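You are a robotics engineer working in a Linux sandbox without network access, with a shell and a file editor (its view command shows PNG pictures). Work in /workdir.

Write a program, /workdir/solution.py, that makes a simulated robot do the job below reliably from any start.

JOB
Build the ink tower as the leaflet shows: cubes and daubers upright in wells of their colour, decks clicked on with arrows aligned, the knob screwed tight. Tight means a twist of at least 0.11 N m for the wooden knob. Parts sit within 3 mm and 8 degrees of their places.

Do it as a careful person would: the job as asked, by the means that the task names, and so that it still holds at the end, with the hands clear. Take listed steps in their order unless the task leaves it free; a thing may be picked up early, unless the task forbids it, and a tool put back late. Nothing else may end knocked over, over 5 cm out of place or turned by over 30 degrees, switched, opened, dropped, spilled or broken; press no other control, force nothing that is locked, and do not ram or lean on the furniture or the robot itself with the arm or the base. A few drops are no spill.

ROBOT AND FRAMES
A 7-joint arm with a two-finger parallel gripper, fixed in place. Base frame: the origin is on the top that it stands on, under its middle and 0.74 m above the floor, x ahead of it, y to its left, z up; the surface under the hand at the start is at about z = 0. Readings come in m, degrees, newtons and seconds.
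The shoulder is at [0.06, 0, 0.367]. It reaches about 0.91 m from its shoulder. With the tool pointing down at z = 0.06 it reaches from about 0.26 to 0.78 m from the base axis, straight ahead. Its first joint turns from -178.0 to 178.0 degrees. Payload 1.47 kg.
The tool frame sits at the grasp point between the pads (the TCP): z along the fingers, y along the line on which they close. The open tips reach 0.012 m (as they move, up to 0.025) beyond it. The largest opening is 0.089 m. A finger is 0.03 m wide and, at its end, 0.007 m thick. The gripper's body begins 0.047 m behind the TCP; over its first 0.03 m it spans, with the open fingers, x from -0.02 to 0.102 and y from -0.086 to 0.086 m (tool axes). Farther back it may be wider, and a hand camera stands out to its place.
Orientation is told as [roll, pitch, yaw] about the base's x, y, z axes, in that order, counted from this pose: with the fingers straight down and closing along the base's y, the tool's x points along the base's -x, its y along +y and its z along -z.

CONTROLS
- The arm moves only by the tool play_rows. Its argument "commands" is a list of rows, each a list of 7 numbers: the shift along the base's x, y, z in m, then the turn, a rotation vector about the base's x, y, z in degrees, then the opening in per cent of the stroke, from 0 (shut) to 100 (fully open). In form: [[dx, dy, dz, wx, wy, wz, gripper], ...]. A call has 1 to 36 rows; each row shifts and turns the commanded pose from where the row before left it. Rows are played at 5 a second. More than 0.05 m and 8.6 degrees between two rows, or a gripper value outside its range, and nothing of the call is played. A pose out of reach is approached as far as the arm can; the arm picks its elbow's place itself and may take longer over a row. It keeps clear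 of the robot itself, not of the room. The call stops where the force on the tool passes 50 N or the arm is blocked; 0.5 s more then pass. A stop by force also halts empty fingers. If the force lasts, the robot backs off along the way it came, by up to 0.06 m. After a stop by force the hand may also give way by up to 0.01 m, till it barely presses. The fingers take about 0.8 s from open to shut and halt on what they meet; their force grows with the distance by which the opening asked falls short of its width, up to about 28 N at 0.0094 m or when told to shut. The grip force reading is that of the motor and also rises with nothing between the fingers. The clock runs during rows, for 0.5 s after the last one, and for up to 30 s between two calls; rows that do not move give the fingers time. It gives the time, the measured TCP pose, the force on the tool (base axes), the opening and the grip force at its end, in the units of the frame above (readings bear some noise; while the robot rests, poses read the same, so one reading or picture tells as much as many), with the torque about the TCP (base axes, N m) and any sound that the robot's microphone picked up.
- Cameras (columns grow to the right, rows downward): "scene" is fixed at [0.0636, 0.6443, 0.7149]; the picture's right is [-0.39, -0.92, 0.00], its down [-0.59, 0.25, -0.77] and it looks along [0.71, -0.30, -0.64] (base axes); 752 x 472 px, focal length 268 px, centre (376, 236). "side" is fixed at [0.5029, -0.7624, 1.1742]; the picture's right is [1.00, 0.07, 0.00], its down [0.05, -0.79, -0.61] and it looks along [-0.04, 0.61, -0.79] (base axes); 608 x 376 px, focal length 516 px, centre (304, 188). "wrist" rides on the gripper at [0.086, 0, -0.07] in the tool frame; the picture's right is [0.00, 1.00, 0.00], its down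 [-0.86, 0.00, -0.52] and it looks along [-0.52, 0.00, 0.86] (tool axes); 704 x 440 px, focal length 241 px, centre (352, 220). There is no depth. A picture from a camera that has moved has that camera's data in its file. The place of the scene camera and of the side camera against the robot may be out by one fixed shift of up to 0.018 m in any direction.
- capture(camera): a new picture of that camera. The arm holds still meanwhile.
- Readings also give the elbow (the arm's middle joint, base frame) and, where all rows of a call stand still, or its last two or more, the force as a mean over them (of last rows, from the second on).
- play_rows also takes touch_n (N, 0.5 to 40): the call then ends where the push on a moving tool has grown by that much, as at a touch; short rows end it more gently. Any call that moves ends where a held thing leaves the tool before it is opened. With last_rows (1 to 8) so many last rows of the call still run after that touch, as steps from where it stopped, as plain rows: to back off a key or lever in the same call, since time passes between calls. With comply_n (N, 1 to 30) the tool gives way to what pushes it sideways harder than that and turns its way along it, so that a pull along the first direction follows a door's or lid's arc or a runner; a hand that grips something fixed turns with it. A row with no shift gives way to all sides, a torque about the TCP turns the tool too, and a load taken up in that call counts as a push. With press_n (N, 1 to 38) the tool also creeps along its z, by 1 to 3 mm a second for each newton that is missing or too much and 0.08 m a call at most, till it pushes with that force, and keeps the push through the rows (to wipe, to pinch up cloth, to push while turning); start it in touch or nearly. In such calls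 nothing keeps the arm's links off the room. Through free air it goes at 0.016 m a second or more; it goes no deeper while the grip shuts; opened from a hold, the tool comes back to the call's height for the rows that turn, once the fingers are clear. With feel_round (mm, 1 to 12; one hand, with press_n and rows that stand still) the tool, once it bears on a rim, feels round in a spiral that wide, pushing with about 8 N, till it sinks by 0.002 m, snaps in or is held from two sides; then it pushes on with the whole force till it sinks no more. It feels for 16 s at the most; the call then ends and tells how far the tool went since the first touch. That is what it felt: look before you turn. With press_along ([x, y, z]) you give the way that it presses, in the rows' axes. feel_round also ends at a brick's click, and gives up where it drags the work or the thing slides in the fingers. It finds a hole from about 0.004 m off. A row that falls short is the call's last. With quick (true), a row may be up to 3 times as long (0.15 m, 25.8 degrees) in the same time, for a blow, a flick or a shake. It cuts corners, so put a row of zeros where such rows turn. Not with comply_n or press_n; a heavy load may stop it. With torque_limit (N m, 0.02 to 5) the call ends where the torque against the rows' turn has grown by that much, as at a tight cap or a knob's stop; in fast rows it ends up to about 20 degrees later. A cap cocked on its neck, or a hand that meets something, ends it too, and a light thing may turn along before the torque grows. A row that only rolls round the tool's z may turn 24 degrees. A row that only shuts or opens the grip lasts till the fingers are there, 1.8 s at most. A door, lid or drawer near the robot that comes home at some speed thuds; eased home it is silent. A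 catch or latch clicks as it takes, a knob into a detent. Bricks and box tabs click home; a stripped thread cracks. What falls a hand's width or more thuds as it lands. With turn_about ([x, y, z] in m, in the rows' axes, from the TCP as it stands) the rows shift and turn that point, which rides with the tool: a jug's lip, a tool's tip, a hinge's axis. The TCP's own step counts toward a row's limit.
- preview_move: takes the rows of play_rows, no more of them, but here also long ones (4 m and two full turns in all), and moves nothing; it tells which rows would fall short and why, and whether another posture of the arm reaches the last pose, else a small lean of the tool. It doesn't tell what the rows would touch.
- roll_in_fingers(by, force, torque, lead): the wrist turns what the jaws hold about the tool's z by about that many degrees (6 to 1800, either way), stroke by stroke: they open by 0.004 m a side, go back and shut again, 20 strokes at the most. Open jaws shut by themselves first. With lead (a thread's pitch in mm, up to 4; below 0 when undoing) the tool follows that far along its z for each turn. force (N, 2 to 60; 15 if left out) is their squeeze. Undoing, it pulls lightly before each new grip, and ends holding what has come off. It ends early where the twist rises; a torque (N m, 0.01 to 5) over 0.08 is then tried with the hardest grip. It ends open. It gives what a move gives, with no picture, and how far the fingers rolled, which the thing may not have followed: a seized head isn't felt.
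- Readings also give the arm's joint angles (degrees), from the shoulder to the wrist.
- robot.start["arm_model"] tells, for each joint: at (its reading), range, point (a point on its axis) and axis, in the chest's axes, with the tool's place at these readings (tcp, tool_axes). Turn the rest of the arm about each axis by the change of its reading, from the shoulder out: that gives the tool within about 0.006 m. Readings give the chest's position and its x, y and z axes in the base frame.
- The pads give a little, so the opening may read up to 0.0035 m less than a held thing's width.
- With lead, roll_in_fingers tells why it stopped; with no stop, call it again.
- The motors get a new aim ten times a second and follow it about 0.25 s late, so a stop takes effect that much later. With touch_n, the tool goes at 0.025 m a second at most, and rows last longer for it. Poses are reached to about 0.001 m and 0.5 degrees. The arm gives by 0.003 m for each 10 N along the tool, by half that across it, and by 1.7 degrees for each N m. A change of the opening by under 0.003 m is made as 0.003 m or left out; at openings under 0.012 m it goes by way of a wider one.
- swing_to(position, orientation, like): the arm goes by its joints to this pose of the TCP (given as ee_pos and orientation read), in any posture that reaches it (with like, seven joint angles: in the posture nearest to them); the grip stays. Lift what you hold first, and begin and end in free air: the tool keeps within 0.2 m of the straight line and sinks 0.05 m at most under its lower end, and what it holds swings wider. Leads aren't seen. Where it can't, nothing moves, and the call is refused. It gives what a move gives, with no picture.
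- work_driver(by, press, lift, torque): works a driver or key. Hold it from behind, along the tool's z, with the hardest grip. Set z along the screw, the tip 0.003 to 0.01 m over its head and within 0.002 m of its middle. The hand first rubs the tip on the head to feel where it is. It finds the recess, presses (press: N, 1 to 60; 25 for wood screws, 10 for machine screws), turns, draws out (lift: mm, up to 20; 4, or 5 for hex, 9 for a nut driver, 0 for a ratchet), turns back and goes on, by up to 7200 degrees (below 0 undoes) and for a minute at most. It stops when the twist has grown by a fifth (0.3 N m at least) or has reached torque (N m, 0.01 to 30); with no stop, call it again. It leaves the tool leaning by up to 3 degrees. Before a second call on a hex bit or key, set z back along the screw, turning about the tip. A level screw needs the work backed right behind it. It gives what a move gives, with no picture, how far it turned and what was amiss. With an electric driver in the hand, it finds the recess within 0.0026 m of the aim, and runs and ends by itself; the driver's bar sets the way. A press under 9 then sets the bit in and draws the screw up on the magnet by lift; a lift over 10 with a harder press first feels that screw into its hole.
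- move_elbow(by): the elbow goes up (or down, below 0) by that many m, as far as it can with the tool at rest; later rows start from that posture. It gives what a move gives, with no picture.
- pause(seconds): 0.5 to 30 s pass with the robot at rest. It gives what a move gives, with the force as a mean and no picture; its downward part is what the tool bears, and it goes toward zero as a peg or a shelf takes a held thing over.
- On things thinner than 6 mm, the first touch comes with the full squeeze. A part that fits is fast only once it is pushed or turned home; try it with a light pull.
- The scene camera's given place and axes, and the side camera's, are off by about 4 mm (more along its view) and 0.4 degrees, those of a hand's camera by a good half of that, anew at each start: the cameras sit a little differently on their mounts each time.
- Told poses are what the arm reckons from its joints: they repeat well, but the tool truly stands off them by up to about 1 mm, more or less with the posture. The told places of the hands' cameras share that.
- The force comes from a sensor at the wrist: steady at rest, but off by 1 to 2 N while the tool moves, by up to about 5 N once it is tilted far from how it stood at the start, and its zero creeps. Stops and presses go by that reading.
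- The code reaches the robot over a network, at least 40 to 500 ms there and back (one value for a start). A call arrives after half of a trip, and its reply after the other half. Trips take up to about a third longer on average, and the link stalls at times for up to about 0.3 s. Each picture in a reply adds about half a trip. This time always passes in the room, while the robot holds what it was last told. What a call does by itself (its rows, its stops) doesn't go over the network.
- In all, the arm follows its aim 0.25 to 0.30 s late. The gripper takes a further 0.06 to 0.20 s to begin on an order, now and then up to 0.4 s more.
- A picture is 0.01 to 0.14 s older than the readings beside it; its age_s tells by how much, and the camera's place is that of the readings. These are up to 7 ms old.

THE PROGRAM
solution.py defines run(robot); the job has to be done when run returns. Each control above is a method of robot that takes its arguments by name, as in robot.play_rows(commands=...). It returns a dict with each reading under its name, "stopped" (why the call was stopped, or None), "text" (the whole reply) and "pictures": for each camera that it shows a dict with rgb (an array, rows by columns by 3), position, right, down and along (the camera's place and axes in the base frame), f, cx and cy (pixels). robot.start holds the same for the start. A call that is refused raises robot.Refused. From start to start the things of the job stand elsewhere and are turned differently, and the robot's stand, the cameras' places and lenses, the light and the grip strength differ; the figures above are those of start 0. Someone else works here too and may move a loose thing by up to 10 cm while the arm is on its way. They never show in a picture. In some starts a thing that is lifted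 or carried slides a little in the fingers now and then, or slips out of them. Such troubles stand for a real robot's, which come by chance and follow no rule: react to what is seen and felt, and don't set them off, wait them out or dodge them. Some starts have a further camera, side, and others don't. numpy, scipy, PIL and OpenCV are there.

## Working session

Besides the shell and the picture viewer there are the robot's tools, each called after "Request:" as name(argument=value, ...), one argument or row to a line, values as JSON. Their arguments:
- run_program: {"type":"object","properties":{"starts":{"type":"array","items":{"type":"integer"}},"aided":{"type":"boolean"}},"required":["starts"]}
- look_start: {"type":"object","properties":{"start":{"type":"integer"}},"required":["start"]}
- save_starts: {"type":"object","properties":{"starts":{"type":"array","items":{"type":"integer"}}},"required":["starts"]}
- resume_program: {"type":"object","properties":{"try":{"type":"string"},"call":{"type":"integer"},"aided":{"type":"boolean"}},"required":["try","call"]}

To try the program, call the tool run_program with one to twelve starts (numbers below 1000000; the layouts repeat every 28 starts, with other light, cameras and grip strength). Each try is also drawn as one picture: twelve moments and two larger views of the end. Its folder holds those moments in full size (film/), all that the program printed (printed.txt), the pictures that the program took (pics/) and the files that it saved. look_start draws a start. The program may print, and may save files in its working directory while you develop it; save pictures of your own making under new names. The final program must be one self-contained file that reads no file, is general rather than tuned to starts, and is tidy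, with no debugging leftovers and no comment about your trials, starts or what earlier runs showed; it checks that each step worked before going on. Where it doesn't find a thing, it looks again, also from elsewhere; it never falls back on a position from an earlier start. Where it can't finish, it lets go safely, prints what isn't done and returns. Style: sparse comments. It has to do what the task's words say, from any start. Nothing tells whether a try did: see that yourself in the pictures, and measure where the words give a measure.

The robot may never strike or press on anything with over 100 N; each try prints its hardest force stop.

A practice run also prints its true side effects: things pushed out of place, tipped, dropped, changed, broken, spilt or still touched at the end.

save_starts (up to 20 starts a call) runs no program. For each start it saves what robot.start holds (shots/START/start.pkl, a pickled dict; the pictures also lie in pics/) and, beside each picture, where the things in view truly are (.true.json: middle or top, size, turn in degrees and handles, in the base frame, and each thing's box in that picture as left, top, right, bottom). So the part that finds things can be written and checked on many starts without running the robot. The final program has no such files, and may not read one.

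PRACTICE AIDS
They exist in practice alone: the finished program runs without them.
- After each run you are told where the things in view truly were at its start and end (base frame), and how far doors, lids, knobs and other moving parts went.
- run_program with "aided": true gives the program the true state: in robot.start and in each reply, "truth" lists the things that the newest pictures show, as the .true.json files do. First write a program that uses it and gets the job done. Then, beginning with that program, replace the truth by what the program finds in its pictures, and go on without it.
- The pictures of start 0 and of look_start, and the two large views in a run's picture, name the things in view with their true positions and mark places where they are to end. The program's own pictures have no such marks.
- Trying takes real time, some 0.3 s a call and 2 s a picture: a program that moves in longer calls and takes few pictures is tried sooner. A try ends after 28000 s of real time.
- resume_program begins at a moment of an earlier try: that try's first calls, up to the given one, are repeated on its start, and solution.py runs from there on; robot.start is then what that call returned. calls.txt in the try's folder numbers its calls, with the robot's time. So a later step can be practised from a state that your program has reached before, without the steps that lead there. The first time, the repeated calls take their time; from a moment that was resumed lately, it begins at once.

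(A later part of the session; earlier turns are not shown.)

Request:
run_program(
  starts=[302,304,305,306,307,312,316,318,320,325,328,346],
)

```text
start 302: the program ran to its end; ended at 1096 s after 473 calls; force stops 0; side effects: none; picture: runs/032_start302/film.png
truly, at the start (base frame, m): tower base middle [0.385, 0.122, 0.03], turned -57.0 degrees; sealed pink cube middle [0.373, -0.016, 0.011], turned 30.0 degrees; sealed orange cube middle [0.149, -0.335, 0.011], turned 59.0 degrees; sealed red cube middle [0.726, 0.282, 0.011], turned 124.0 degrees; sealed purple cube middle [0.743, 0.058, 0.011], turned 1.0 degrees; sealed yellow cube middle [0.532, 0.201, 0.011], turned 28.0 degrees; sealed green cube middle [0.274, 0.086, 0.011], turned -127.0 degrees; sealed teal cube middle [0.82, 0.007, 0.011], turned -85.0 degrees; sealed blue cube middle [0.185, -0.015, 0.011], turned -83.0 degrees; pink dauber middle [0.26, -0.276, 0.02], turned -52.0 degrees; red dauber middle [0.561, -0.07, 0.02], turned 111.0 degrees; green dauber middle [0.197, -0.38, 0.02], turned 60.0 degrees; blue dauber middle [0.52, 0.043, 0.02], turned -38.0 degrees; cube deck middle [0.628, 0.157, 0.025], turned -128.0 degrees; dauber deck middle [0.339, -0.165, 0.033], turned 134.0 degrees; wooden knob middle [0.328, -0.326, 0.015], turned 22.0 degrees
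truly, at the end (base frame, m): tower base middle [0.385, 0.123, 0.03], turned -57.0 degrees; sealed pink cube middle [0.345, 0.132, 0.026], turned -57.0 degrees; sealed orange cube middle [0.377, 0.083, 0.026], turned -57.0 degrees; sealed red cube middle [0.424, 0.114, 0.026], turned -147.0 degrees; sealed purple cube middle [0.394, 0.163, 0.026], turned -57.0 degrees; sealed yellow cube middle [0.345, 0.131, 0.067], turned 33.0 degrees; sealed green cube middle [0.377, 0.083, 0.067], turned -147.0 degrees; sealed teal cube middle [0.425, 0.114, 0.067], turned -57.0 degrees; sealed blue cube middle [0.394, 0.163, 0.067], turned 123.0 degrees; pink dauber middle [0.345, 0.131, 0.117], turned -20.0 degrees; red dauber middle [0.376, 0.083, 0.117], turned 175.0 degrees; green dauber middle [0.424, 0.115, 0.117], turned -118.0 degrees; blue dauber middle [0.394, 0.163, 0.117], turned 146.0 degrees; cube deck middle [0.385, 0.123, 0.076], turned -57.0 degrees; dauber deck middle [0.385, 0.123, 0.125], turned -57.0 degrees; wooden knob middle [0.385, 0.123, 0.164], turned 175.0 degrees
Trouble: the fingers did not get a proper hold of the orange cube
The tower is built and its knob is tight.

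start 304: the program ran to its end; ended at 1160 s after 500 calls; force stops 0; side effects: none; picture: runs/032_start304/film.png
truly, at the start (base frame, m): tower base middle [0.32, -0.272, 0.03], turned -71.0 degrees; sealed pink cube middle [0.218, 0.077, 0.011], turned 91.0 degrees; sealed orange cube middle [0.41, -0.517, 0.011], turned 3.0 degrees; sealed red cube middle [0.138, 0.267, 0.011], turned -101.0 degrees; sealed purple cube middle [0.136, -0.154, 0.011], turned -64.0 degrees; sealed yellow cube middle [0.436, 0.068, 0.011], turned 12.0 degrees; sealed green cube middle [0.347, -0.591, 0.011], turned 140.0 degrees; sealed teal cube middle [0.513, 0.145, 0.011], turned 41.0 degrees; sealed blue cube middle [0.433, -0.234, 0.011], turned 88.0 degrees; pink dauber middle [0.425, -0.363, 0.02], turned -177.0 degrees; red dauber middle [0.441, -0.155, 0.02], turned -42.0 degrees; green dauber middle [0.457, -0.311, 0.02], turned 165.0 degrees; blue dauber middle [0.269, 0.128, 0.02], turned 111.0 degrees; cube deck middle [0.386, -0.05, 0.025], turned 50.0 degrees; dauber deck middle [0.105, -0.341, 0.033], turned 155.0 degrees; wooden knob middle [0.157, -0.461, 0.015], turned 119.0 degrees
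truly, at the end (base frame, m): tower base middle [0.32, -0.272, 0.03], turned -71.0 degrees; sealed pink cube middle [0.283, -0.254, 0.026], turned 109.0 degrees; sealed orange cube middle [0.301, -0.308, 0.026], turned 109.0 degrees; sealed purple cube middle [0.337, -0.235, 0.026], turned -161.0 degrees; sealed yellow cube middle [0.283, -0.254, 0.067], turned 109.0 degrees; sealed green cube middle [0.302, -0.308, 0.067], turned -161.0 degrees; sealed teal cube middle [0.357, -0.29, 0.067], turned 109.0 degrees; sealed blue cube middle [0.338, -0.235, 0.067], turned -71.0 degrees; pink dauber middle [0.283, -0.254, 0.117], turned -158.0 degrees; red dauber middle [0.302, -0.308, 0.117], turned 66.0 degrees; green dauber middle [0.356, -0.29, 0.117], turned -90.0 degrees; blue dauber middle [0.338, -0.235, 0.117], turned 97.0 degrees; cube deck middle [0.32, -0.272, 0.076], turned -71.0 degrees; dauber deck middle [0.32, -0.272, 0.125], turned -71.0 degrees; wooden knob middle [0.32, -0.272, 0.164], turned -132.0 degrees; leaflet middle [0.599, -0.15, 0.133], turned -90.0 degrees
Trouble: the fingers did not get a proper hold of the orange cube
Trouble: the orange cube slipped out of the fingers
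The tower is built and its knob is tight.

start 305: the program ran to its end; ended at 964 s after 457 calls; force stops 0; side effects: none; picture: runs/032_start305/film.png
truly, at the start (base frame, m): tower base middle [0.443, -0.062, 0.03], turned -61.0 degrees; sealed pink cube middle [0.329, -0.123, 0.011], turned -32.0 degrees; sealed orange cube middle [0.448, -0.232, 0.011], turned 111.0 degrees; sealed red cube middle [0.274, 0.3, 0.011], turned -63.0 degrees; sealed purple cube middle [0.183, 0.232, 0.011], turned 5.0 degrees; sealed yellow cube middle [0.238, 0.044, 0.011], turned -136.0 degrees; sealed green cube middle [0.635, -0.282, 0.011], turned 16.0 degrees; sealed teal cube middle [0.242, 0.186, 0.011], turned -51.0 degrees; sealed blue cube middle [0.685, -0.193, 0.011], turned 180.0 degrees; pink dauber middle [0.56, -0.157, 0.02], turned 115.0 degrees; red dauber middle [0.289, 0.009, 0.02], turned 61.0 degrees; green dauber middle [0.625, -0.202, 0.02], turned -146.0 degrees; blue dauber middle [0.484, 0.128, 0.02], turned -130.0 degrees; cube deck middle [0.342, 0.121, 0.025], turned 103.0 degrees; dauber deck middle [0.838, -0.314, 0.033], turned 176.0 degrees; wooden knob middle [0.501, 0.07, 0.015], turned 66.0 degrees
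truly, at the end (base frame, m): tower base middle [0.444, -0.062, 0.03], turned -61.0 degrees; sealed pink cube middle [0.405, -0.05, 0.026], turned 119.0 degrees; sealed orange cube middle [0.432, -0.101, 0.026], turned 119.0 degrees; sealed red cube middle [0.483, -0.073, 0.026], turned 29.0 degrees; sealed purple cube middle [0.455, -0.022, 0.026], turned -151.0 degrees; sealed yellow cube middle [0.405, -0.05, 0.067], turned -151.0 degrees; sealed green cube middle [0.433, -0.101, 0.067], turned 29.0 degrees; sealed teal cube middle [0.483, -0.073, 0.067], turned 119.0 degrees; sealed blue cube middle [0.455, -0.023, 0.067], turned -151.0 degrees; pink dauber middle [0.405, -0.051, 0.117], turned 143.0 degrees; red dauber middle [0.433, -0.101, 0.117], turned 90.0 degrees; green dauber middle [0.483, -0.072, 0.117], turned -57.0 degrees; blue dauber middle [0.455, -0.023, 0.117], turned 20.0 degrees; cube deck middle [0.444, -0.062, 0.076], turned -61.0 degrees; dauber deck middle [0.444, -0.062, 0.125], turned -61.0 degrees; wooden knob middle [0.444, -0.062, 0.164], turned 44.0 degrees
Trouble: the fingers did not get a proper hold of the yellow cube
The tower is built and its knob is tight.

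start 306: the program ran to its end; ended at 1155 s after 550 calls; force stops 0; side effects: none; picture: runs/032_start306/film.png
truly, at the start (base frame, m): tower base middle [0.03, -0.328, 0.03], turned 74.0 degrees; sealed pink cube middle [0.191, -0.355, 0.011], turned 162.0 degrees; sealed orange cube middle [0.237, -0.689, 0.011], turned -52.0 degrees; sealed red cube middle [0.257, -0.071, 0.011], turned -43.0 degrees; sealed purple cube middle [0.37, 0.143, 0.011], turned 154.0 degrees; sealed yellow cube middle [0.348, -0.233, 0.011], turned -142.0 degrees; sealed green cube middle [0.053, -0.611, 0.011], turned -6.0 degrees; sealed teal cube middle [0.179, 0.047, 0.011], turned 142.0 degrees; sealed blue cube middle [0.494, -0.648, 0.011], turned 133.0 degrees; pink dauber middle [0.376, -0.303, 0.02], turned -171.0 degrees; red dauber middle [0.314, -0.306, 0.02], turned -18.0 degrees; green dauber middle [0.341, -0.643, 0.02], turned -25.0 degrees; blue dauber middle [0.429, -0.111, 0.02], turned -153.0 degrees; cube deck middle [0.219, -0.179, 0.025], turned -71.0 degrees; dauber deck middle [0.269, -0.528, 0.033], turned -27.0 degrees; wooden knob middle [0.318, -0.368, 0.015], turned 162.0 degrees
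truly, at the end (base frame, m): tower base middle [0.03, -0.328, 0.03], turned 74.0 degrees; sealed pink cube middle [0.049, -0.363, 0.026], turned -106.0 degrees; sealed orange cube middle [0.065, -0.308, 0.026], turned -106.0 degrees; sealed red cube middle [0.01, -0.292, 0.026], turned -16.0 degrees; sealed purple cube middle [-0.006, -0.348, 0.026], turned -16.0 degrees; sealed yellow cube middle [0.049, -0.364, 0.067], turned 164.0 degrees; sealed green cube middle [0.065, -0.308, 0.067], turned -15.0 degrees; sealed teal cube middle [0.01, -0.292, 0.067], turned 74.0 degrees; sealed blue cube middle [-0.006, -0.348, 0.067], turned 164.0 degrees; pink dauber middle [0.05, -0.364, 0.117], turned -66.0 degrees; red dauber middle [0.065, -0.308, 0.117], turned -64.0 degrees; green dauber middle [0.01, -0.292, 0.117], turned 18.0 degrees; blue dauber middle [-0.005, -0.348, 0.117], turned 162.0 degrees; cube deck middle [0.03, -0.328, 0.076], turned 74.0 degrees; dauber deck middle [0.03, -0.328, 0.125], turned 74.0 degrees; wooden knob middle [0.03, -0.328, 0.164], turned 116.0 degrees
Trouble: the pink cube slipped out of the fingers
Trouble: the purple cube slipped out of the fingers
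Trouble: the teal cube slipped out of the fingers
The tower is built and its knob is tight.

start 307: the program ran to its end; ended at 1042 s after 461 calls; force stops 0; side effects: none; picture: runs/032_start307/film.png
truly, at the start (base frame, m): tower base middle [0.114, -0.304, 0.03], turned 28.0 degrees; sealed pink cube middle [0.275, -0.084, 0.011], turned 53.0 degrees; sealed orange cube middle [0.189, -0.575, 0.011], turned 17.0 degrees; sealed red cube middle [0.42, 0.019, 0.011], turned -137.0 degrees; sealed purple cube middle [0.21, -0.069, 0.011], turned 135.0 degrees; sealed yellow cube middle [0.311, -0.015, 0.011], turned 96.0 degrees; sealed green cube middle [0.246, -0.648, 0.011], turned 9.0 degrees; sealed teal cube middle [0.274, -0.345, 0.011], turned 142.0 degrees; sealed blue cube middle [0.276, -0.702, 0.011], turned 15.0 degrees; pink dauber middle [0.165, -0.757, 0.02], turned -162.0 degrees; red dauber middle [0.124, -0.187, 0.02], turned 121.0 degrees; green dauber middle [0.113, -0.65, 0.02], turned -72.0 degrees; blue dauber middle [0.372, -0.15, 0.02], turned 135.0 degrees; cube deck middle [0.235, 0.145, 0.025], turned 7.0 degrees; dauber deck middle [0.36, -0.444, 0.033], turned 97.0 degrees; wooden knob middle [0.348, -0.638, 0.015], turned -26.0 degrees
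truly, at the end (base frame, m): tower base middle [0.114, -0.304, 0.03], turned 28.0 degrees; sealed pink cube middle [0.102, -0.343, 0.026], turned -62.0 degrees; sealed orange cube middle [0.153, -0.317, 0.026], turned -62.0 degrees; sealed red cube middle [0.127, -0.265, 0.026], turned -62.0 degrees; sealed purple cube middle [0.075, -0.293, 0.026], turned 117.0 degrees; sealed yellow cube middle [0.102, -0.343, 0.067], turned 117.0 degrees; sealed green cube middle [0.153, -0.317, 0.067], turned -63.0 degrees; sealed teal cube middle [0.127, -0.266, 0.067], turned -153.0 degrees; sealed blue cube middle [0.075, -0.292, 0.067], turned 27.0 degrees; pink dauber middle [0.102, -0.343, 0.117], turned -44.0 degrees; red dauber middle [0.153, -0.317, 0.117], turned 59.0 degrees; green dauber middle [0.127, -0.265, 0.117], turned 15.0 degrees; blue dauber middle [0.076, -0.292, 0.117], turned 162.0 degrees; cube deck middle [0.114, -0.304, 0.076], turned 27.0 degrees; dauber deck middle [0.114, -0.304, 0.125], turned 27.0 degrees; wooden knob middle [0.114, -0.304, 0.164], turned -29.0 degrees
The tower is built and its knob is tight.

start 312: the program ran to its end; ended at 1120 s after 553 calls; force stops 0; side effects: none; picture: runs/032_start312/film.png
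truly, at the start (base frame, m): tower base middle [0.153, -0.217, 0.03], turned 137.0 degrees; sealed pink cube middle [0.409, -0.229, 0.011], turned -48.0 degrees; sealed orange cube middle [0.09, -0.468, 0.011], turned 74.0 degrees; sealed red cube middle [0.305, 0.124, 0.011], turned 79.0 degrees; sealed purple cube middle [0.277, -0.301, 0.011], turned 9.0 degrees; sealed yellow cube middle [0.216, 0.089, 0.011], turned -68.0 degrees; sealed green cube middle [0.15, -0.428, 0.011], turned 97.0 degrees; sealed teal cube middle [0.203, 0.036, 0.011], turned 89.0 degrees; sealed blue cube middle [0.256, -0.638, 0.011], turned 99.0 degrees; pink dauber middle [0.213, -0.395, 0.02], turned -63.0 degrees; red dauber middle [0.238, -0.083, 0.02], turned -175.0 degrees; green dauber middle [0.392, -0.54, 0.02], turned 61.0 degrees; blue dauber middle [0.222, 0.167, 0.02], turned -110.0 degrees; cube deck middle [0.335, -0.422, 0.025], turned 75.0 degrees; dauber deck middle [0.502, -0.507, 0.033], turned -42.0 degrees; wooden knob middle [0.329, -0.072, 0.015], turned 0.0 degrees
truly, at the end (base frame, m): tower base middle [0.149, -0.271, 0.03], turned 136.0 degrees; sealed pink cube middle [0.19, -0.269, 0.026], turned -44.0 degrees; sealed orange cube middle [0.148, -0.23, 0.026], turned 136.0 degrees; sealed red cube middle [0.108, -0.271, 0.026], turned 136.0 degrees; sealed purple cube middle [0.151, -0.311, 0.026], turned -44.0 degrees; sealed yellow cube middle [0.19, -0.27, 0.067], turned 136.0 degrees; sealed green cube middle [0.148, -0.23, 0.067], turned -44.0 degrees; sealed teal cube middle [0.108, -0.272, 0.067], turned 136.0 degrees; sealed blue cube middle [0.15, -0.312, 0.067], turned 136.0 degrees; pink dauber middle [0.19, -0.27, 0.117], turned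 73.0 degrees; red dauber middle [0.149, -0.23, 0.117], turned 141.0 degrees; green dauber middle [0.109, -0.272, 0.117], turned 106.0 degrees; blue dauber middle [0.15, -0.312, 0.117], turned -94.0 degrees; cube deck middle [0.149, -0.271, 0.076], turned 136.0 degrees; dauber deck middle [0.149, -0.271, 0.125], turned 136.0 degrees; wooden knob middle [0.149, -0.271, 0.164], turned -44.0 degrees
Trouble: the cube deck does not go into its place
The tower is built and its knob is tight.

start 316: the program ran to its end; ended at 1292 s after 638 calls; force stops 0; side effects: none; picture: runs/032_start316/film.png
truly, at the start (base frame, m): tower base middle [0.32, -0.248, 0.03], turned 118.0 degrees; sealed pink cube middle [0.365, 0.256, 0.011], turned -101.0 degrees; sealed orange cube middle [0.47, -0.286, 0.011], turned 31.0 degrees; sealed red cube middle [0.306, 0.191, 0.011], turned 15.0 degrees; sealed purple cube middle [0.324, 0.128, 0.011], turned -125.0 degrees; sealed yellow cube middle [0.436, 0.014, 0.011], turned -9.0 degrees; sealed green cube middle [0.809, -0.282, 0.011], turned -174.0 degrees; sealed teal cube middle [0.422, 0.14, 0.011], turned 120.0 degrees; sealed blue cube middle [0.763, -0.207, 0.011], turned 143.0 degrees; pink dauber middle [0.598, -0.346, 0.02], turned 102.0 degrees; red dauber middle [0.314, 0.327, 0.02], turned -146.0 degrees; green dauber middle [0.67, -0.352, 0.02], turned -156.0 degrees; blue dauber middle [0.255, 0.004, 0.02], turned 3.0 degrees; cube deck middle [0.512, -0.064, 0.025], turned -101.0 degrees; dauber deck middle [0.606, -0.178, 0.033], turned 42.0 degrees; wooden knob middle [0.634, -0.392, 0.015], turned -159.0 degrees
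truly, at the end (base frame, m): tower base middle [0.364, -0.339, 0.03], turned 119.0 degrees; sealed pink cube middle [0.403, -0.349, 0.026], turned -151.0 degrees; sealed orange cube middle [0.375, -0.299, 0.026], turned 29.0 degrees; sealed red cube middle [0.325, -0.328, 0.026], turned 29.0 degrees; sealed purple cube middle [0.353, -0.377, 0.026], turned 119.0 degrees; sealed yellow cube middle [0.403, -0.349, 0.067], turned -151.0 degrees; sealed green cube middle [0.375, -0.299, 0.067], turned -151.0 degrees; sealed teal cube middle [0.324, -0.328, 0.067], turned 30.0 degrees; sealed blue cube middle [0.353, -0.377, 0.067], turned -151.0 degrees; pink dauber middle [0.403, -0.349, 0.117], turned -18.0 degrees; red dauber middle [0.375, -0.3, 0.117], turned -177.0 degrees; green dauber middle [0.324, -0.327, 0.117], turned -80.0 degrees; blue dauber middle [0.353, -0.378, 0.117], turned 62.0 degrees; cube deck middle [0.364, -0.339, 0.076], turned 119.0 degrees; dauber deck middle [0.364, -0.339, 0.125], turned 119.0 degrees; wooden knob middle [0.364, -0.339, 0.164], turned -26.0 degrees
Trouble: the tower base is not where it was seen
Trouble: the tower base is not where it was seen
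Trouble: the red cube has slid too far in the fingers
Trouble: the red cube slipped out of the fingers
Trouble: the green cube slipped out of the fingers
Trouble: the teal cube slipped out of the fingers
Trouble: the blue cube slipped out of the fingers
Trouble: the knob does not go into its place
The tower is built and its knob is tight.

start 318: the program ran to its end; ended at 1009 s after 471 calls; force stops 0; side effects: none; picture: runs/032_start318/film.png
truly, at the start (base frame, m): tower base middle [0.286, 0.004, 0.03], turned -24.0 degrees; sealed pink cube middle [0.116, 0.33, 0.011], turned -28.0 degrees; sealed orange cube middle [0.721, -0.101, 0.011], turned 122.0 degrees; sealed red cube middle [0.063, 0.252, 0.011], turned -47.0 degrees; sealed purple cube middle [0.277, 0.406, 0.011], turned 122.0 degrees; sealed yellow cube middle [0.272, 0.538, 0.011], turned 21.0 degrees; sealed green cube middle [0.328, -0.234, 0.011], turned -135.0 degrees; sealed teal cube middle [0.293, 0.155, 0.011], turned -145.0 degrees; sealed blue cube middle [0.376, -0.143, 0.011], turned 140.0 degrees; pink dauber middle [0.684, 0.042, 0.02], turned -70.0 degrees; red dauber middle [0.389, 0.184, 0.02], turned -21.0 degrees; green dauber middle [0.409, 0.218, 0.02], turned -29.0 degrees; blue dauber middle [0.073, 0.443, 0.02], turned -132.0 degrees; cube deck middle [0.248, 0.299, 0.025], turned 130.0 degrees; dauber deck middle [0.532, -0.024, 0.033], turned -141.0 degrees; wooden knob middle [0.695, -0.044, 0.015], turned 176.0 degrees
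truly, at the end (base frame, m): tower base middle [0.341, -0.001, 0.03], turned -24.0 degrees; sealed pink cube middle [0.303, -0.015, 0.026], turned -24.0 degrees; sealed orange cube middle [0.356, -0.039, 0.026], turned 66.0 degrees; sealed red cube middle [0.379, 0.014, 0.026], turned 156.0 degrees; sealed purple cube middle [0.326, 0.037, 0.026], turned 66.0 degrees; sealed yellow cube middle [0.303, -0.015, 0.067], turned 156.0 degrees; sealed green cube middle [0.356, -0.039, 0.067], turned -114.0 degrees; sealed teal cube middle [0.379, 0.013, 0.067], turned -24.0 degrees; sealed blue cube middle [0.326, 0.037, 0.067], turned 156.0 degrees; pink dauber middle [0.303, -0.016, 0.117], turned -34.0 degrees; red dauber middle [0.356, -0.038, 0.117], turned 14.0 degrees; green dauber middle [0.378, 0.014, 0.117], turned 67.0 degrees; blue dauber middle [0.326, 0.037, 0.117], turned -156.0 degrees; cube deck middle [0.341, -0.001, 0.076], turned -24.0 degrees; dauber deck middle [0.341, -0.001, 0.125], turned -24.0 degrees; wooden knob middle [0.341, -0.001, 0.164], turned -118.0 degrees
The tower is built and its knob is tight.

start 320: the program ran to its end; ended at 415 s after 176 calls; force stops 0; side effects: none; picture: runs/032_start320/film.png
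truly, at the start (base frame, m): tower base middle [0.361, 0.109, 0.03], turned 11.0 degrees; sealed pink cube middle [0.075, 0.428, 0.011], turned 175.0 degrees; sealed orange cube middle [0.533, 0.163, 0.011], turned 71.0 degrees; sealed red cube middle [0.017, 0.479, 0.011], turned -110.0 degrees; sealed purple cube middle [0.173, 0.088, 0.011], turned 95.0 degrees; sealed yellow cube middle [0.273, 0.222, 0.011], turned -140.0 degrees; sealed green cube middle [0.608, 0.291, 0.011], turned -106.0 degrees; sealed teal cube middle [0.017, 0.259, 0.011], turned 138.0 degrees; sealed blue cube middle [0.502, 0.007, 0.011], turned -112.0 degrees; pink dauber middle [0.779, 0.271, 0.02], turned -2.0 degrees; red dauber middle [-0.125, 0.284, 0.02], turned 170.0 degrees; green dauber middle [0.595, 0.16, 0.02], turned 114.0 degrees; blue dauber middle [0.263, 0.298, 0.02], turned -68.0 degrees; cube deck middle [0.132, 0.29, 0.025], turned -49.0 degrees; dauber deck middle [0.401, 0.281, 0.033], turned 71.0 degrees; wooden knob middle [0.631, 0.41, 0.015], turned 14.0 degrees
truly, at the end (base frame, m): tower base middle [0.361, 0.109, 0.03], turned 11.0 degrees; sealed pink cube middle [0.339, 0.076, 0.026], turned 101.0 degrees; sealed orange cube middle [0.395, 0.087, 0.026], turned 11.0 degrees; sealed red cube middle [0.384, 0.143, 0.026], turned 11.0 degrees; sealed purple cube middle [0.327, 0.132, 0.026], turned 11.0 degrees; sealed yellow cube middle [0.273, 0.222, 0.011], turned -140.0 degrees; sealed green cube middle [0.608, 0.291, 0.011], turned -106.0 degrees; sealed teal cube middle [0.02, 0.341, 0.011], turned 151.0 degrees; sealed blue cube middle [0.502, 0.007, 0.011], turned -112.0 degrees; pink dauber middle [0.779, 0.271, 0.02], turned -2.0 degrees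; red dauber middle [-0.125, 0.284, 0.02], turned 170.0 degrees; green dauber middle [0.595, 0.16, 0.02], turned 114.0 degrees; blue dauber middle [0.263, 0.298, 0.02], turned -68.0 degrees; cube deck middle [0.122, 0.214, 0.025], turned -44.0 degrees; dauber deck middle [0.401, 0.281, 0.033], turned 71.0 degrees; wooden knob middle [0.631, 0.41, 0.015], turned 14.0 degrees
Trouble: the cube deck is not where it was seen
Trouble: there is no way to take the cube deck
Trouble: there is no way to take the cube deck
Trouble: there is no way to take the cube deck
Trouble: there is no way to take the cube deck
Trouble: there is no way to take the cube deck
Trouble: there is no way to take the cube deck
Trouble: there is no way to take the cube deck
Trouble: there is no way to take the cube deck
Trouble: there is no way to take the cube deck
Trouble: there is no way to take the cube deck
Trouble: there is no way to take the cube deck
Not done: cube deck, yellow cube, green cube, teal cube, blue cube, dauber deck, pink dauber, red dauber, green dauber, blue dauber, knob

start 325: the program ran to its end; ended at 1142 s after 451 calls; force stops 0; side effects: none; picture: runs/032_start325/film.png
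truly, at the start (base frame, m): tower base middle [0.22, -0.288, 0.03], turned -95.0 degrees; sealed pink cube middle [0.463, 0.022, 0.011], turned 124.0 degrees; sealed orange cube middle [0.029, -0.369, 0.011], turned 0.0 degrees; sealed red cube middle [0.221, -0.133, 0.011], turned 140.0 degrees; sealed purple cube middle [0.294, -0.152, 0.011], turned 17.0 degrees; sealed yellow cube middle [0.373, 0.03, 0.011], turned -130.0 degrees; sealed green cube middle [0.324, -0.496, 0.011], turned -161.0 degrees; sealed teal cube middle [0.306, 0.19, 0.011], turned 73.0 degrees; sealed blue cube middle [0.088, -0.37, 0.011], turned -172.0 degrees; pink dauber middle [0.257, -0.597, 0.02], turned -163.0 degrees; red dauber middle [0.218, -0.007, 0.02], turned -124.0 degrees; green dauber middle [0.437, -0.644, 0.02], turned 178.0 degrees; blue dauber middle [0.381, -0.216, 0.02], turned -142.0 degrees; cube deck middle [0.397, -0.094, 0.025], turned 70.0 degrees; dauber deck middle [0.411, -0.341, 0.033], turned 54.0 degrees; wooden knob middle [0.259, -0.423, 0.015], turned 136.0 degrees
truly, at the end (base frame, m): tower base middle [0.22, -0.289, 0.03], turned -95.0 degrees; sealed pink cube middle [0.195, -0.258, 0.026], turned -95.0 degrees; sealed orange cube middle [0.189, -0.315, 0.026], turned -5.0 degrees; sealed red cube middle [0.247, -0.32, 0.026], turned -5.0 degrees; sealed purple cube middle [0.251, -0.263, 0.026], turned -5.0 degrees; sealed yellow cube middle [0.194, -0.258, 0.067], turned -5.0 degrees; sealed green cube middle [0.189, -0.316, 0.067], turned 175.0 degrees; sealed teal cube middle [0.246, -0.321, 0.067], turned 175.0 degrees; sealed blue cube middle [0.251, -0.263, 0.067], turned 175.0 degrees; pink dauber middle [0.194, -0.258, 0.117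], turned -18.0 degrees; red dauber middle [0.189, -0.316, 0.117], turned -129.0 degrees; green dauber middle [0.246, -0.321, 0.117], turned -6.0 degrees; blue dauber middle [0.252, -0.263, 0.117], turned -148.0 degrees; cube deck middle [0.22, -0.289, 0.076], turned -95.0 degrees; dauber deck middle [0.22, -0.289, 0.125], turned -95.0 degrees; wooden knob middle [0.22, -0.289, 0.164], turned 165.0 degrees
The tower is built and its knob is tight.

start 328: the program ran to its end; ended at 1124 s after 463 calls; force stops 0; side effects: none; picture: runs/032_start328/film.png
truly, at the start (base frame, m): tower base middle [0.337, 0.094, 0.03], turned -128.0 degrees; sealed pink cube middle [0.435, -0.036, 0.011], turned -119.0 degrees; sealed orange cube middle [0.051, -0.253, 0.011], turned -99.0 degrees; sealed red cube middle [0.804, 0.304, 0.011], turned 110.0 degrees; sealed purple cube middle [0.738, 0.113, 0.011], turned -39.0 degrees; sealed yellow cube middle [0.718, 0.303, 0.011], turned -27.0 degrees; sealed green cube middle [0.151, -0.211, 0.011], turned -137.0 degrees; sealed teal cube middle [0.479, 0.009, 0.011], turned 55.0 degrees; sealed blue cube middle [0.286, -0.169, 0.011], turned -14.0 degrees; pink dauber middle [0.393, -0.069, 0.02], turned -28.0 degrees; red dauber middle [0.769, 0.232, 0.02], turned -125.0 degrees; green dauber middle [0.171, -0.012, 0.02], turned -109.0 degrees; blue dauber middle [0.562, 0.301, 0.02], turned -150.0 degrees; cube deck middle [0.566, 0.099, 0.025], turned -120.0 degrees; dauber deck middle [0.394, -0.334, 0.033], turned -17.0 degrees; wooden knob middle [0.484, 0.155, 0.015], turned -122.0 degrees
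truly, at the end (base frame, m): tower base middle [0.337, 0.094, 0.03], turned -128.0 degrees; sealed pink cube middle [0.333, 0.135, 0.026], turned -38.0 degrees; sealed orange cube middle [0.296, 0.088, 0.026], turned 52.0 degrees; sealed red cube middle [0.342, 0.054, 0.026], turned -128.0 degrees; sealed purple cube middle [0.378, 0.099, 0.026], turned -37.0 degrees; sealed yellow cube middle [0.332, 0.135, 0.067], turned 143.0 degrees; sealed green cube middle [0.296, 0.089, 0.067], turned -127.0 degrees; sealed teal cube middle [0.342, 0.053, 0.067], turned -128.0 degrees; sealed blue cube middle [0.378, 0.1, 0.067], turned 52.0 degrees; pink dauber middle [0.332, 0.134, 0.117], turned -35.0 degrees; red dauber middle [0.296, 0.089, 0.117], turned -103.0 degrees; green dauber middle [0.342, 0.054, 0.117], turned -27.0 degrees; blue dauber middle [0.378, 0.1, 0.117], turned -68.0 degrees; cube deck middle [0.337, 0.094, 0.076], turned -128.0 degrees; dauber deck middle [0.337, 0.094, 0.125], turned -128.0 degrees; wooden knob middle [0.337, 0.094, 0.164], turned -130.0 degrees
The tower is built and its knob is tight.

start 346: the program ran to its end; ended at 1216 s after 550 calls; force stops 0; side effects: none; picture: runs/032_start346/film.png
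truly, at the start (base frame, m): tower base middle [0.286, 0.004, 0.03], turned -24.0 degrees; sealed pink cube middle [0.116, 0.33, 0.011], turned -28.0 degrees; sealed orange cube middle [0.721, -0.101, 0.011], turned 122.0 degrees; sealed red cube middle [0.063, 0.252, 0.011], turned -47.0 degrees; sealed purple cube middle [0.277, 0.406, 0.011], turned 122.0 degrees; sealed yellow cube middle [0.272, 0.538, 0.011], turned 21.0 degrees; sealed green cube middle [0.328, -0.234, 0.011], turned -135.0 degrees; sealed teal cube middle [0.293, 0.155, 0.011], turned -145.0 degrees; sealed blue cube middle [0.376, -0.143, 0.011], turned 140.0 degrees; pink dauber middle [0.684, 0.042, 0.02], turned -70.0 degrees; red dauber middle [0.389, 0.184, 0.02], turned -21.0 degrees; green dauber middle [0.409, 0.218, 0.02], turned -29.0 degrees; blue dauber middle [0.073, 0.443, 0.02], turned -132.0 degrees; cube deck middle [0.248, 0.299, 0.025], turned 130.0 degrees; dauber deck middle [0.532, -0.024, 0.033], turned -141.0 degrees; wooden knob middle [0.695, -0.044, 0.015], turned 176.0 degrees
truly, at the end (base frame, m): tower base middle [0.341, 0.0, 0.03], turned -24.0 degrees; sealed pink cube middle [0.303, -0.014, 0.026], turned -113.0 degrees; sealed orange cube middle [0.356, -0.037, 0.026], turned 67.0 degrees; sealed red cube middle [0.379, 0.015, 0.026], turned 157.0 degrees; sealed purple cube middle [0.325, 0.038, 0.026], turned 67.0 degrees; sealed yellow cube middle [0.303, -0.014, 0.067], turned -113.0 degrees; sealed green cube middle [0.356, -0.038, 0.067], turned -113.0 degrees; sealed teal cube middle [0.379, 0.015, 0.067], turned -23.0 degrees; sealed blue cube middle [0.326, 0.038, 0.067], turned 157.0 degrees; pink dauber middle [0.303, -0.015, 0.117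], turned 27.0 degrees; red dauber middle [0.356, -0.037, 0.117], turned 16.0 degrees; green dauber middle [0.378, 0.015, 0.117], turned 38.0 degrees; blue dauber middle [0.326, 0.038, 0.117], turned -149.0 degrees; cube deck middle [0.341, 0.0, 0.076], turned -23.0 degrees; dauber deck middle [0.341, 0.0, 0.125], turned -24.0 degrees; wooden knob middle [0.341, 0.0, 0.164], turned -118.0 degrees
Trouble: the views of the tower base disagree
Trouble: the views of the tower base disagree
Trouble: the fingers did not get a proper hold of the yellow cube
Trouble: the dauber deck does not go into its place
The tower is built and its knob is tight.
```

```bash
cd /workdir; ls; wc -l src/*.py; cat dev/build.sh; cat dev/brief.sh; cat dev/resume.sh
```

```text
crop.py
dev
dump.py
exlib.py
kin0.py
lay.png
lay.py
m.png
m1.png
mont.py
mp.py
pics
runs
shots
solution.py
src
start0
    85 src/a_head.py
   109 src/b_arm.py
   167 src/c_models.py
   370 src/d_vision.py
   301 src/e_scene.py
   414 src/f_motion.py
   677 src/g_job.py
  2123 total
#!/bin/bash
# dev/build.sh dev|final [extra.py]
cd /workdir
if [ "$1" = final ]; then cat src/*.py | grep -v '#D$' > solution.py; else cat src/*.py dev/rec.py $2 dev/tail.py > solution.py; fi
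python -c "import ast;ast.parse(open('solution.py').read())"; wc -l solution.py
#!/bin/bash
# unusual lines of a run's log
for r in "$@"; do echo "#### $r"; python - /workdir/runs/$r*/my.txt <<'P'
import sys,re
for f in sys.argv[1:]:
  cur=''; print('##',f.split('/')[-2])
  for l in open(f):
    l=l.rstrip(); n=[float(x) for x in re.findall(r'-?\d+\.?\d*',l)]; s=l.strip(); show=False
    if s.startswith('=='): cur=s[3:].split(' call')[0]; continue
    if s.startswith(('!!','hunt','glimpse','SLID','REFUSED','shift','felt','END','Trace','File','survey','calibrated','search','elbow','TRUE','DROP')) or 'Error' in s: show=True
    if s.startswith('pick') and n[0]>200: show=True
    if s.startswith('seat cost') and n[0]>180: show=True
    if s.startswith('tower [') and (max(map(abs,n[:2]))>1.5 or n[-1]<0.3): show=True
    if s.startswith('touched') and (n[2]>2.5 and 'knob' not in cur or max(map(abs,n[:2]))>1.3): show=True
    if s.startswith('verify') and (max(map(abs,n[:2]))>1.2 or n[-2]+.4*n[-1]<0.9): show=True
    if s.startswith('fast') and 'knob' not in cur: show=True
    if s.startswith('gripped') and max(map(abs,n[:2]))>2: show=True
    if show: print(cur[:12].ljust(12),s[:150])
P
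done
#!/bin/bash
# dev/resume.sh RUN CALL [body.py] : dev build that restores the state saved at that call and goes on (default: assemble)
cd /workdir
python - "$@" <<'P'
import sys,glob,pickle
d=glob.glob(f'/workdir/runs/{sys.argv[1]}*')[0]; S=[]
with open(d+'/state.pkl','rb') as f:
    while True:
        try: S.append(pickle.load(f))
        except EOFError: break
st=[s for s in S if s['call']==int(sys.argv[2])][-1]; pickle.dump(st,open('/workdir/dev/resume_state.pkl','wb')); print(d,st['tag'],st['held'],len(st['poses']))
body=open(sys.argv[3]).read() if len(sys.argv)>3 else 'def BODY(b): b.assemble(); print([p.name for p in b.scene.loose])\n'
open('/tmp/extra.py','w').write('\n'+body+'''
def EXTRA(robot):
    st = _pk.load(open('/workdir/dev/resume_state.pkl', 'rb'))
    if 'ee_pos' not in robot.start: robot.start = robot.pause(seconds=0.5)
    b = Builder(robot); RESTORE(b, st); BODY(b)
''')
P
dev/build.sh dev /tmp/extra.py
```

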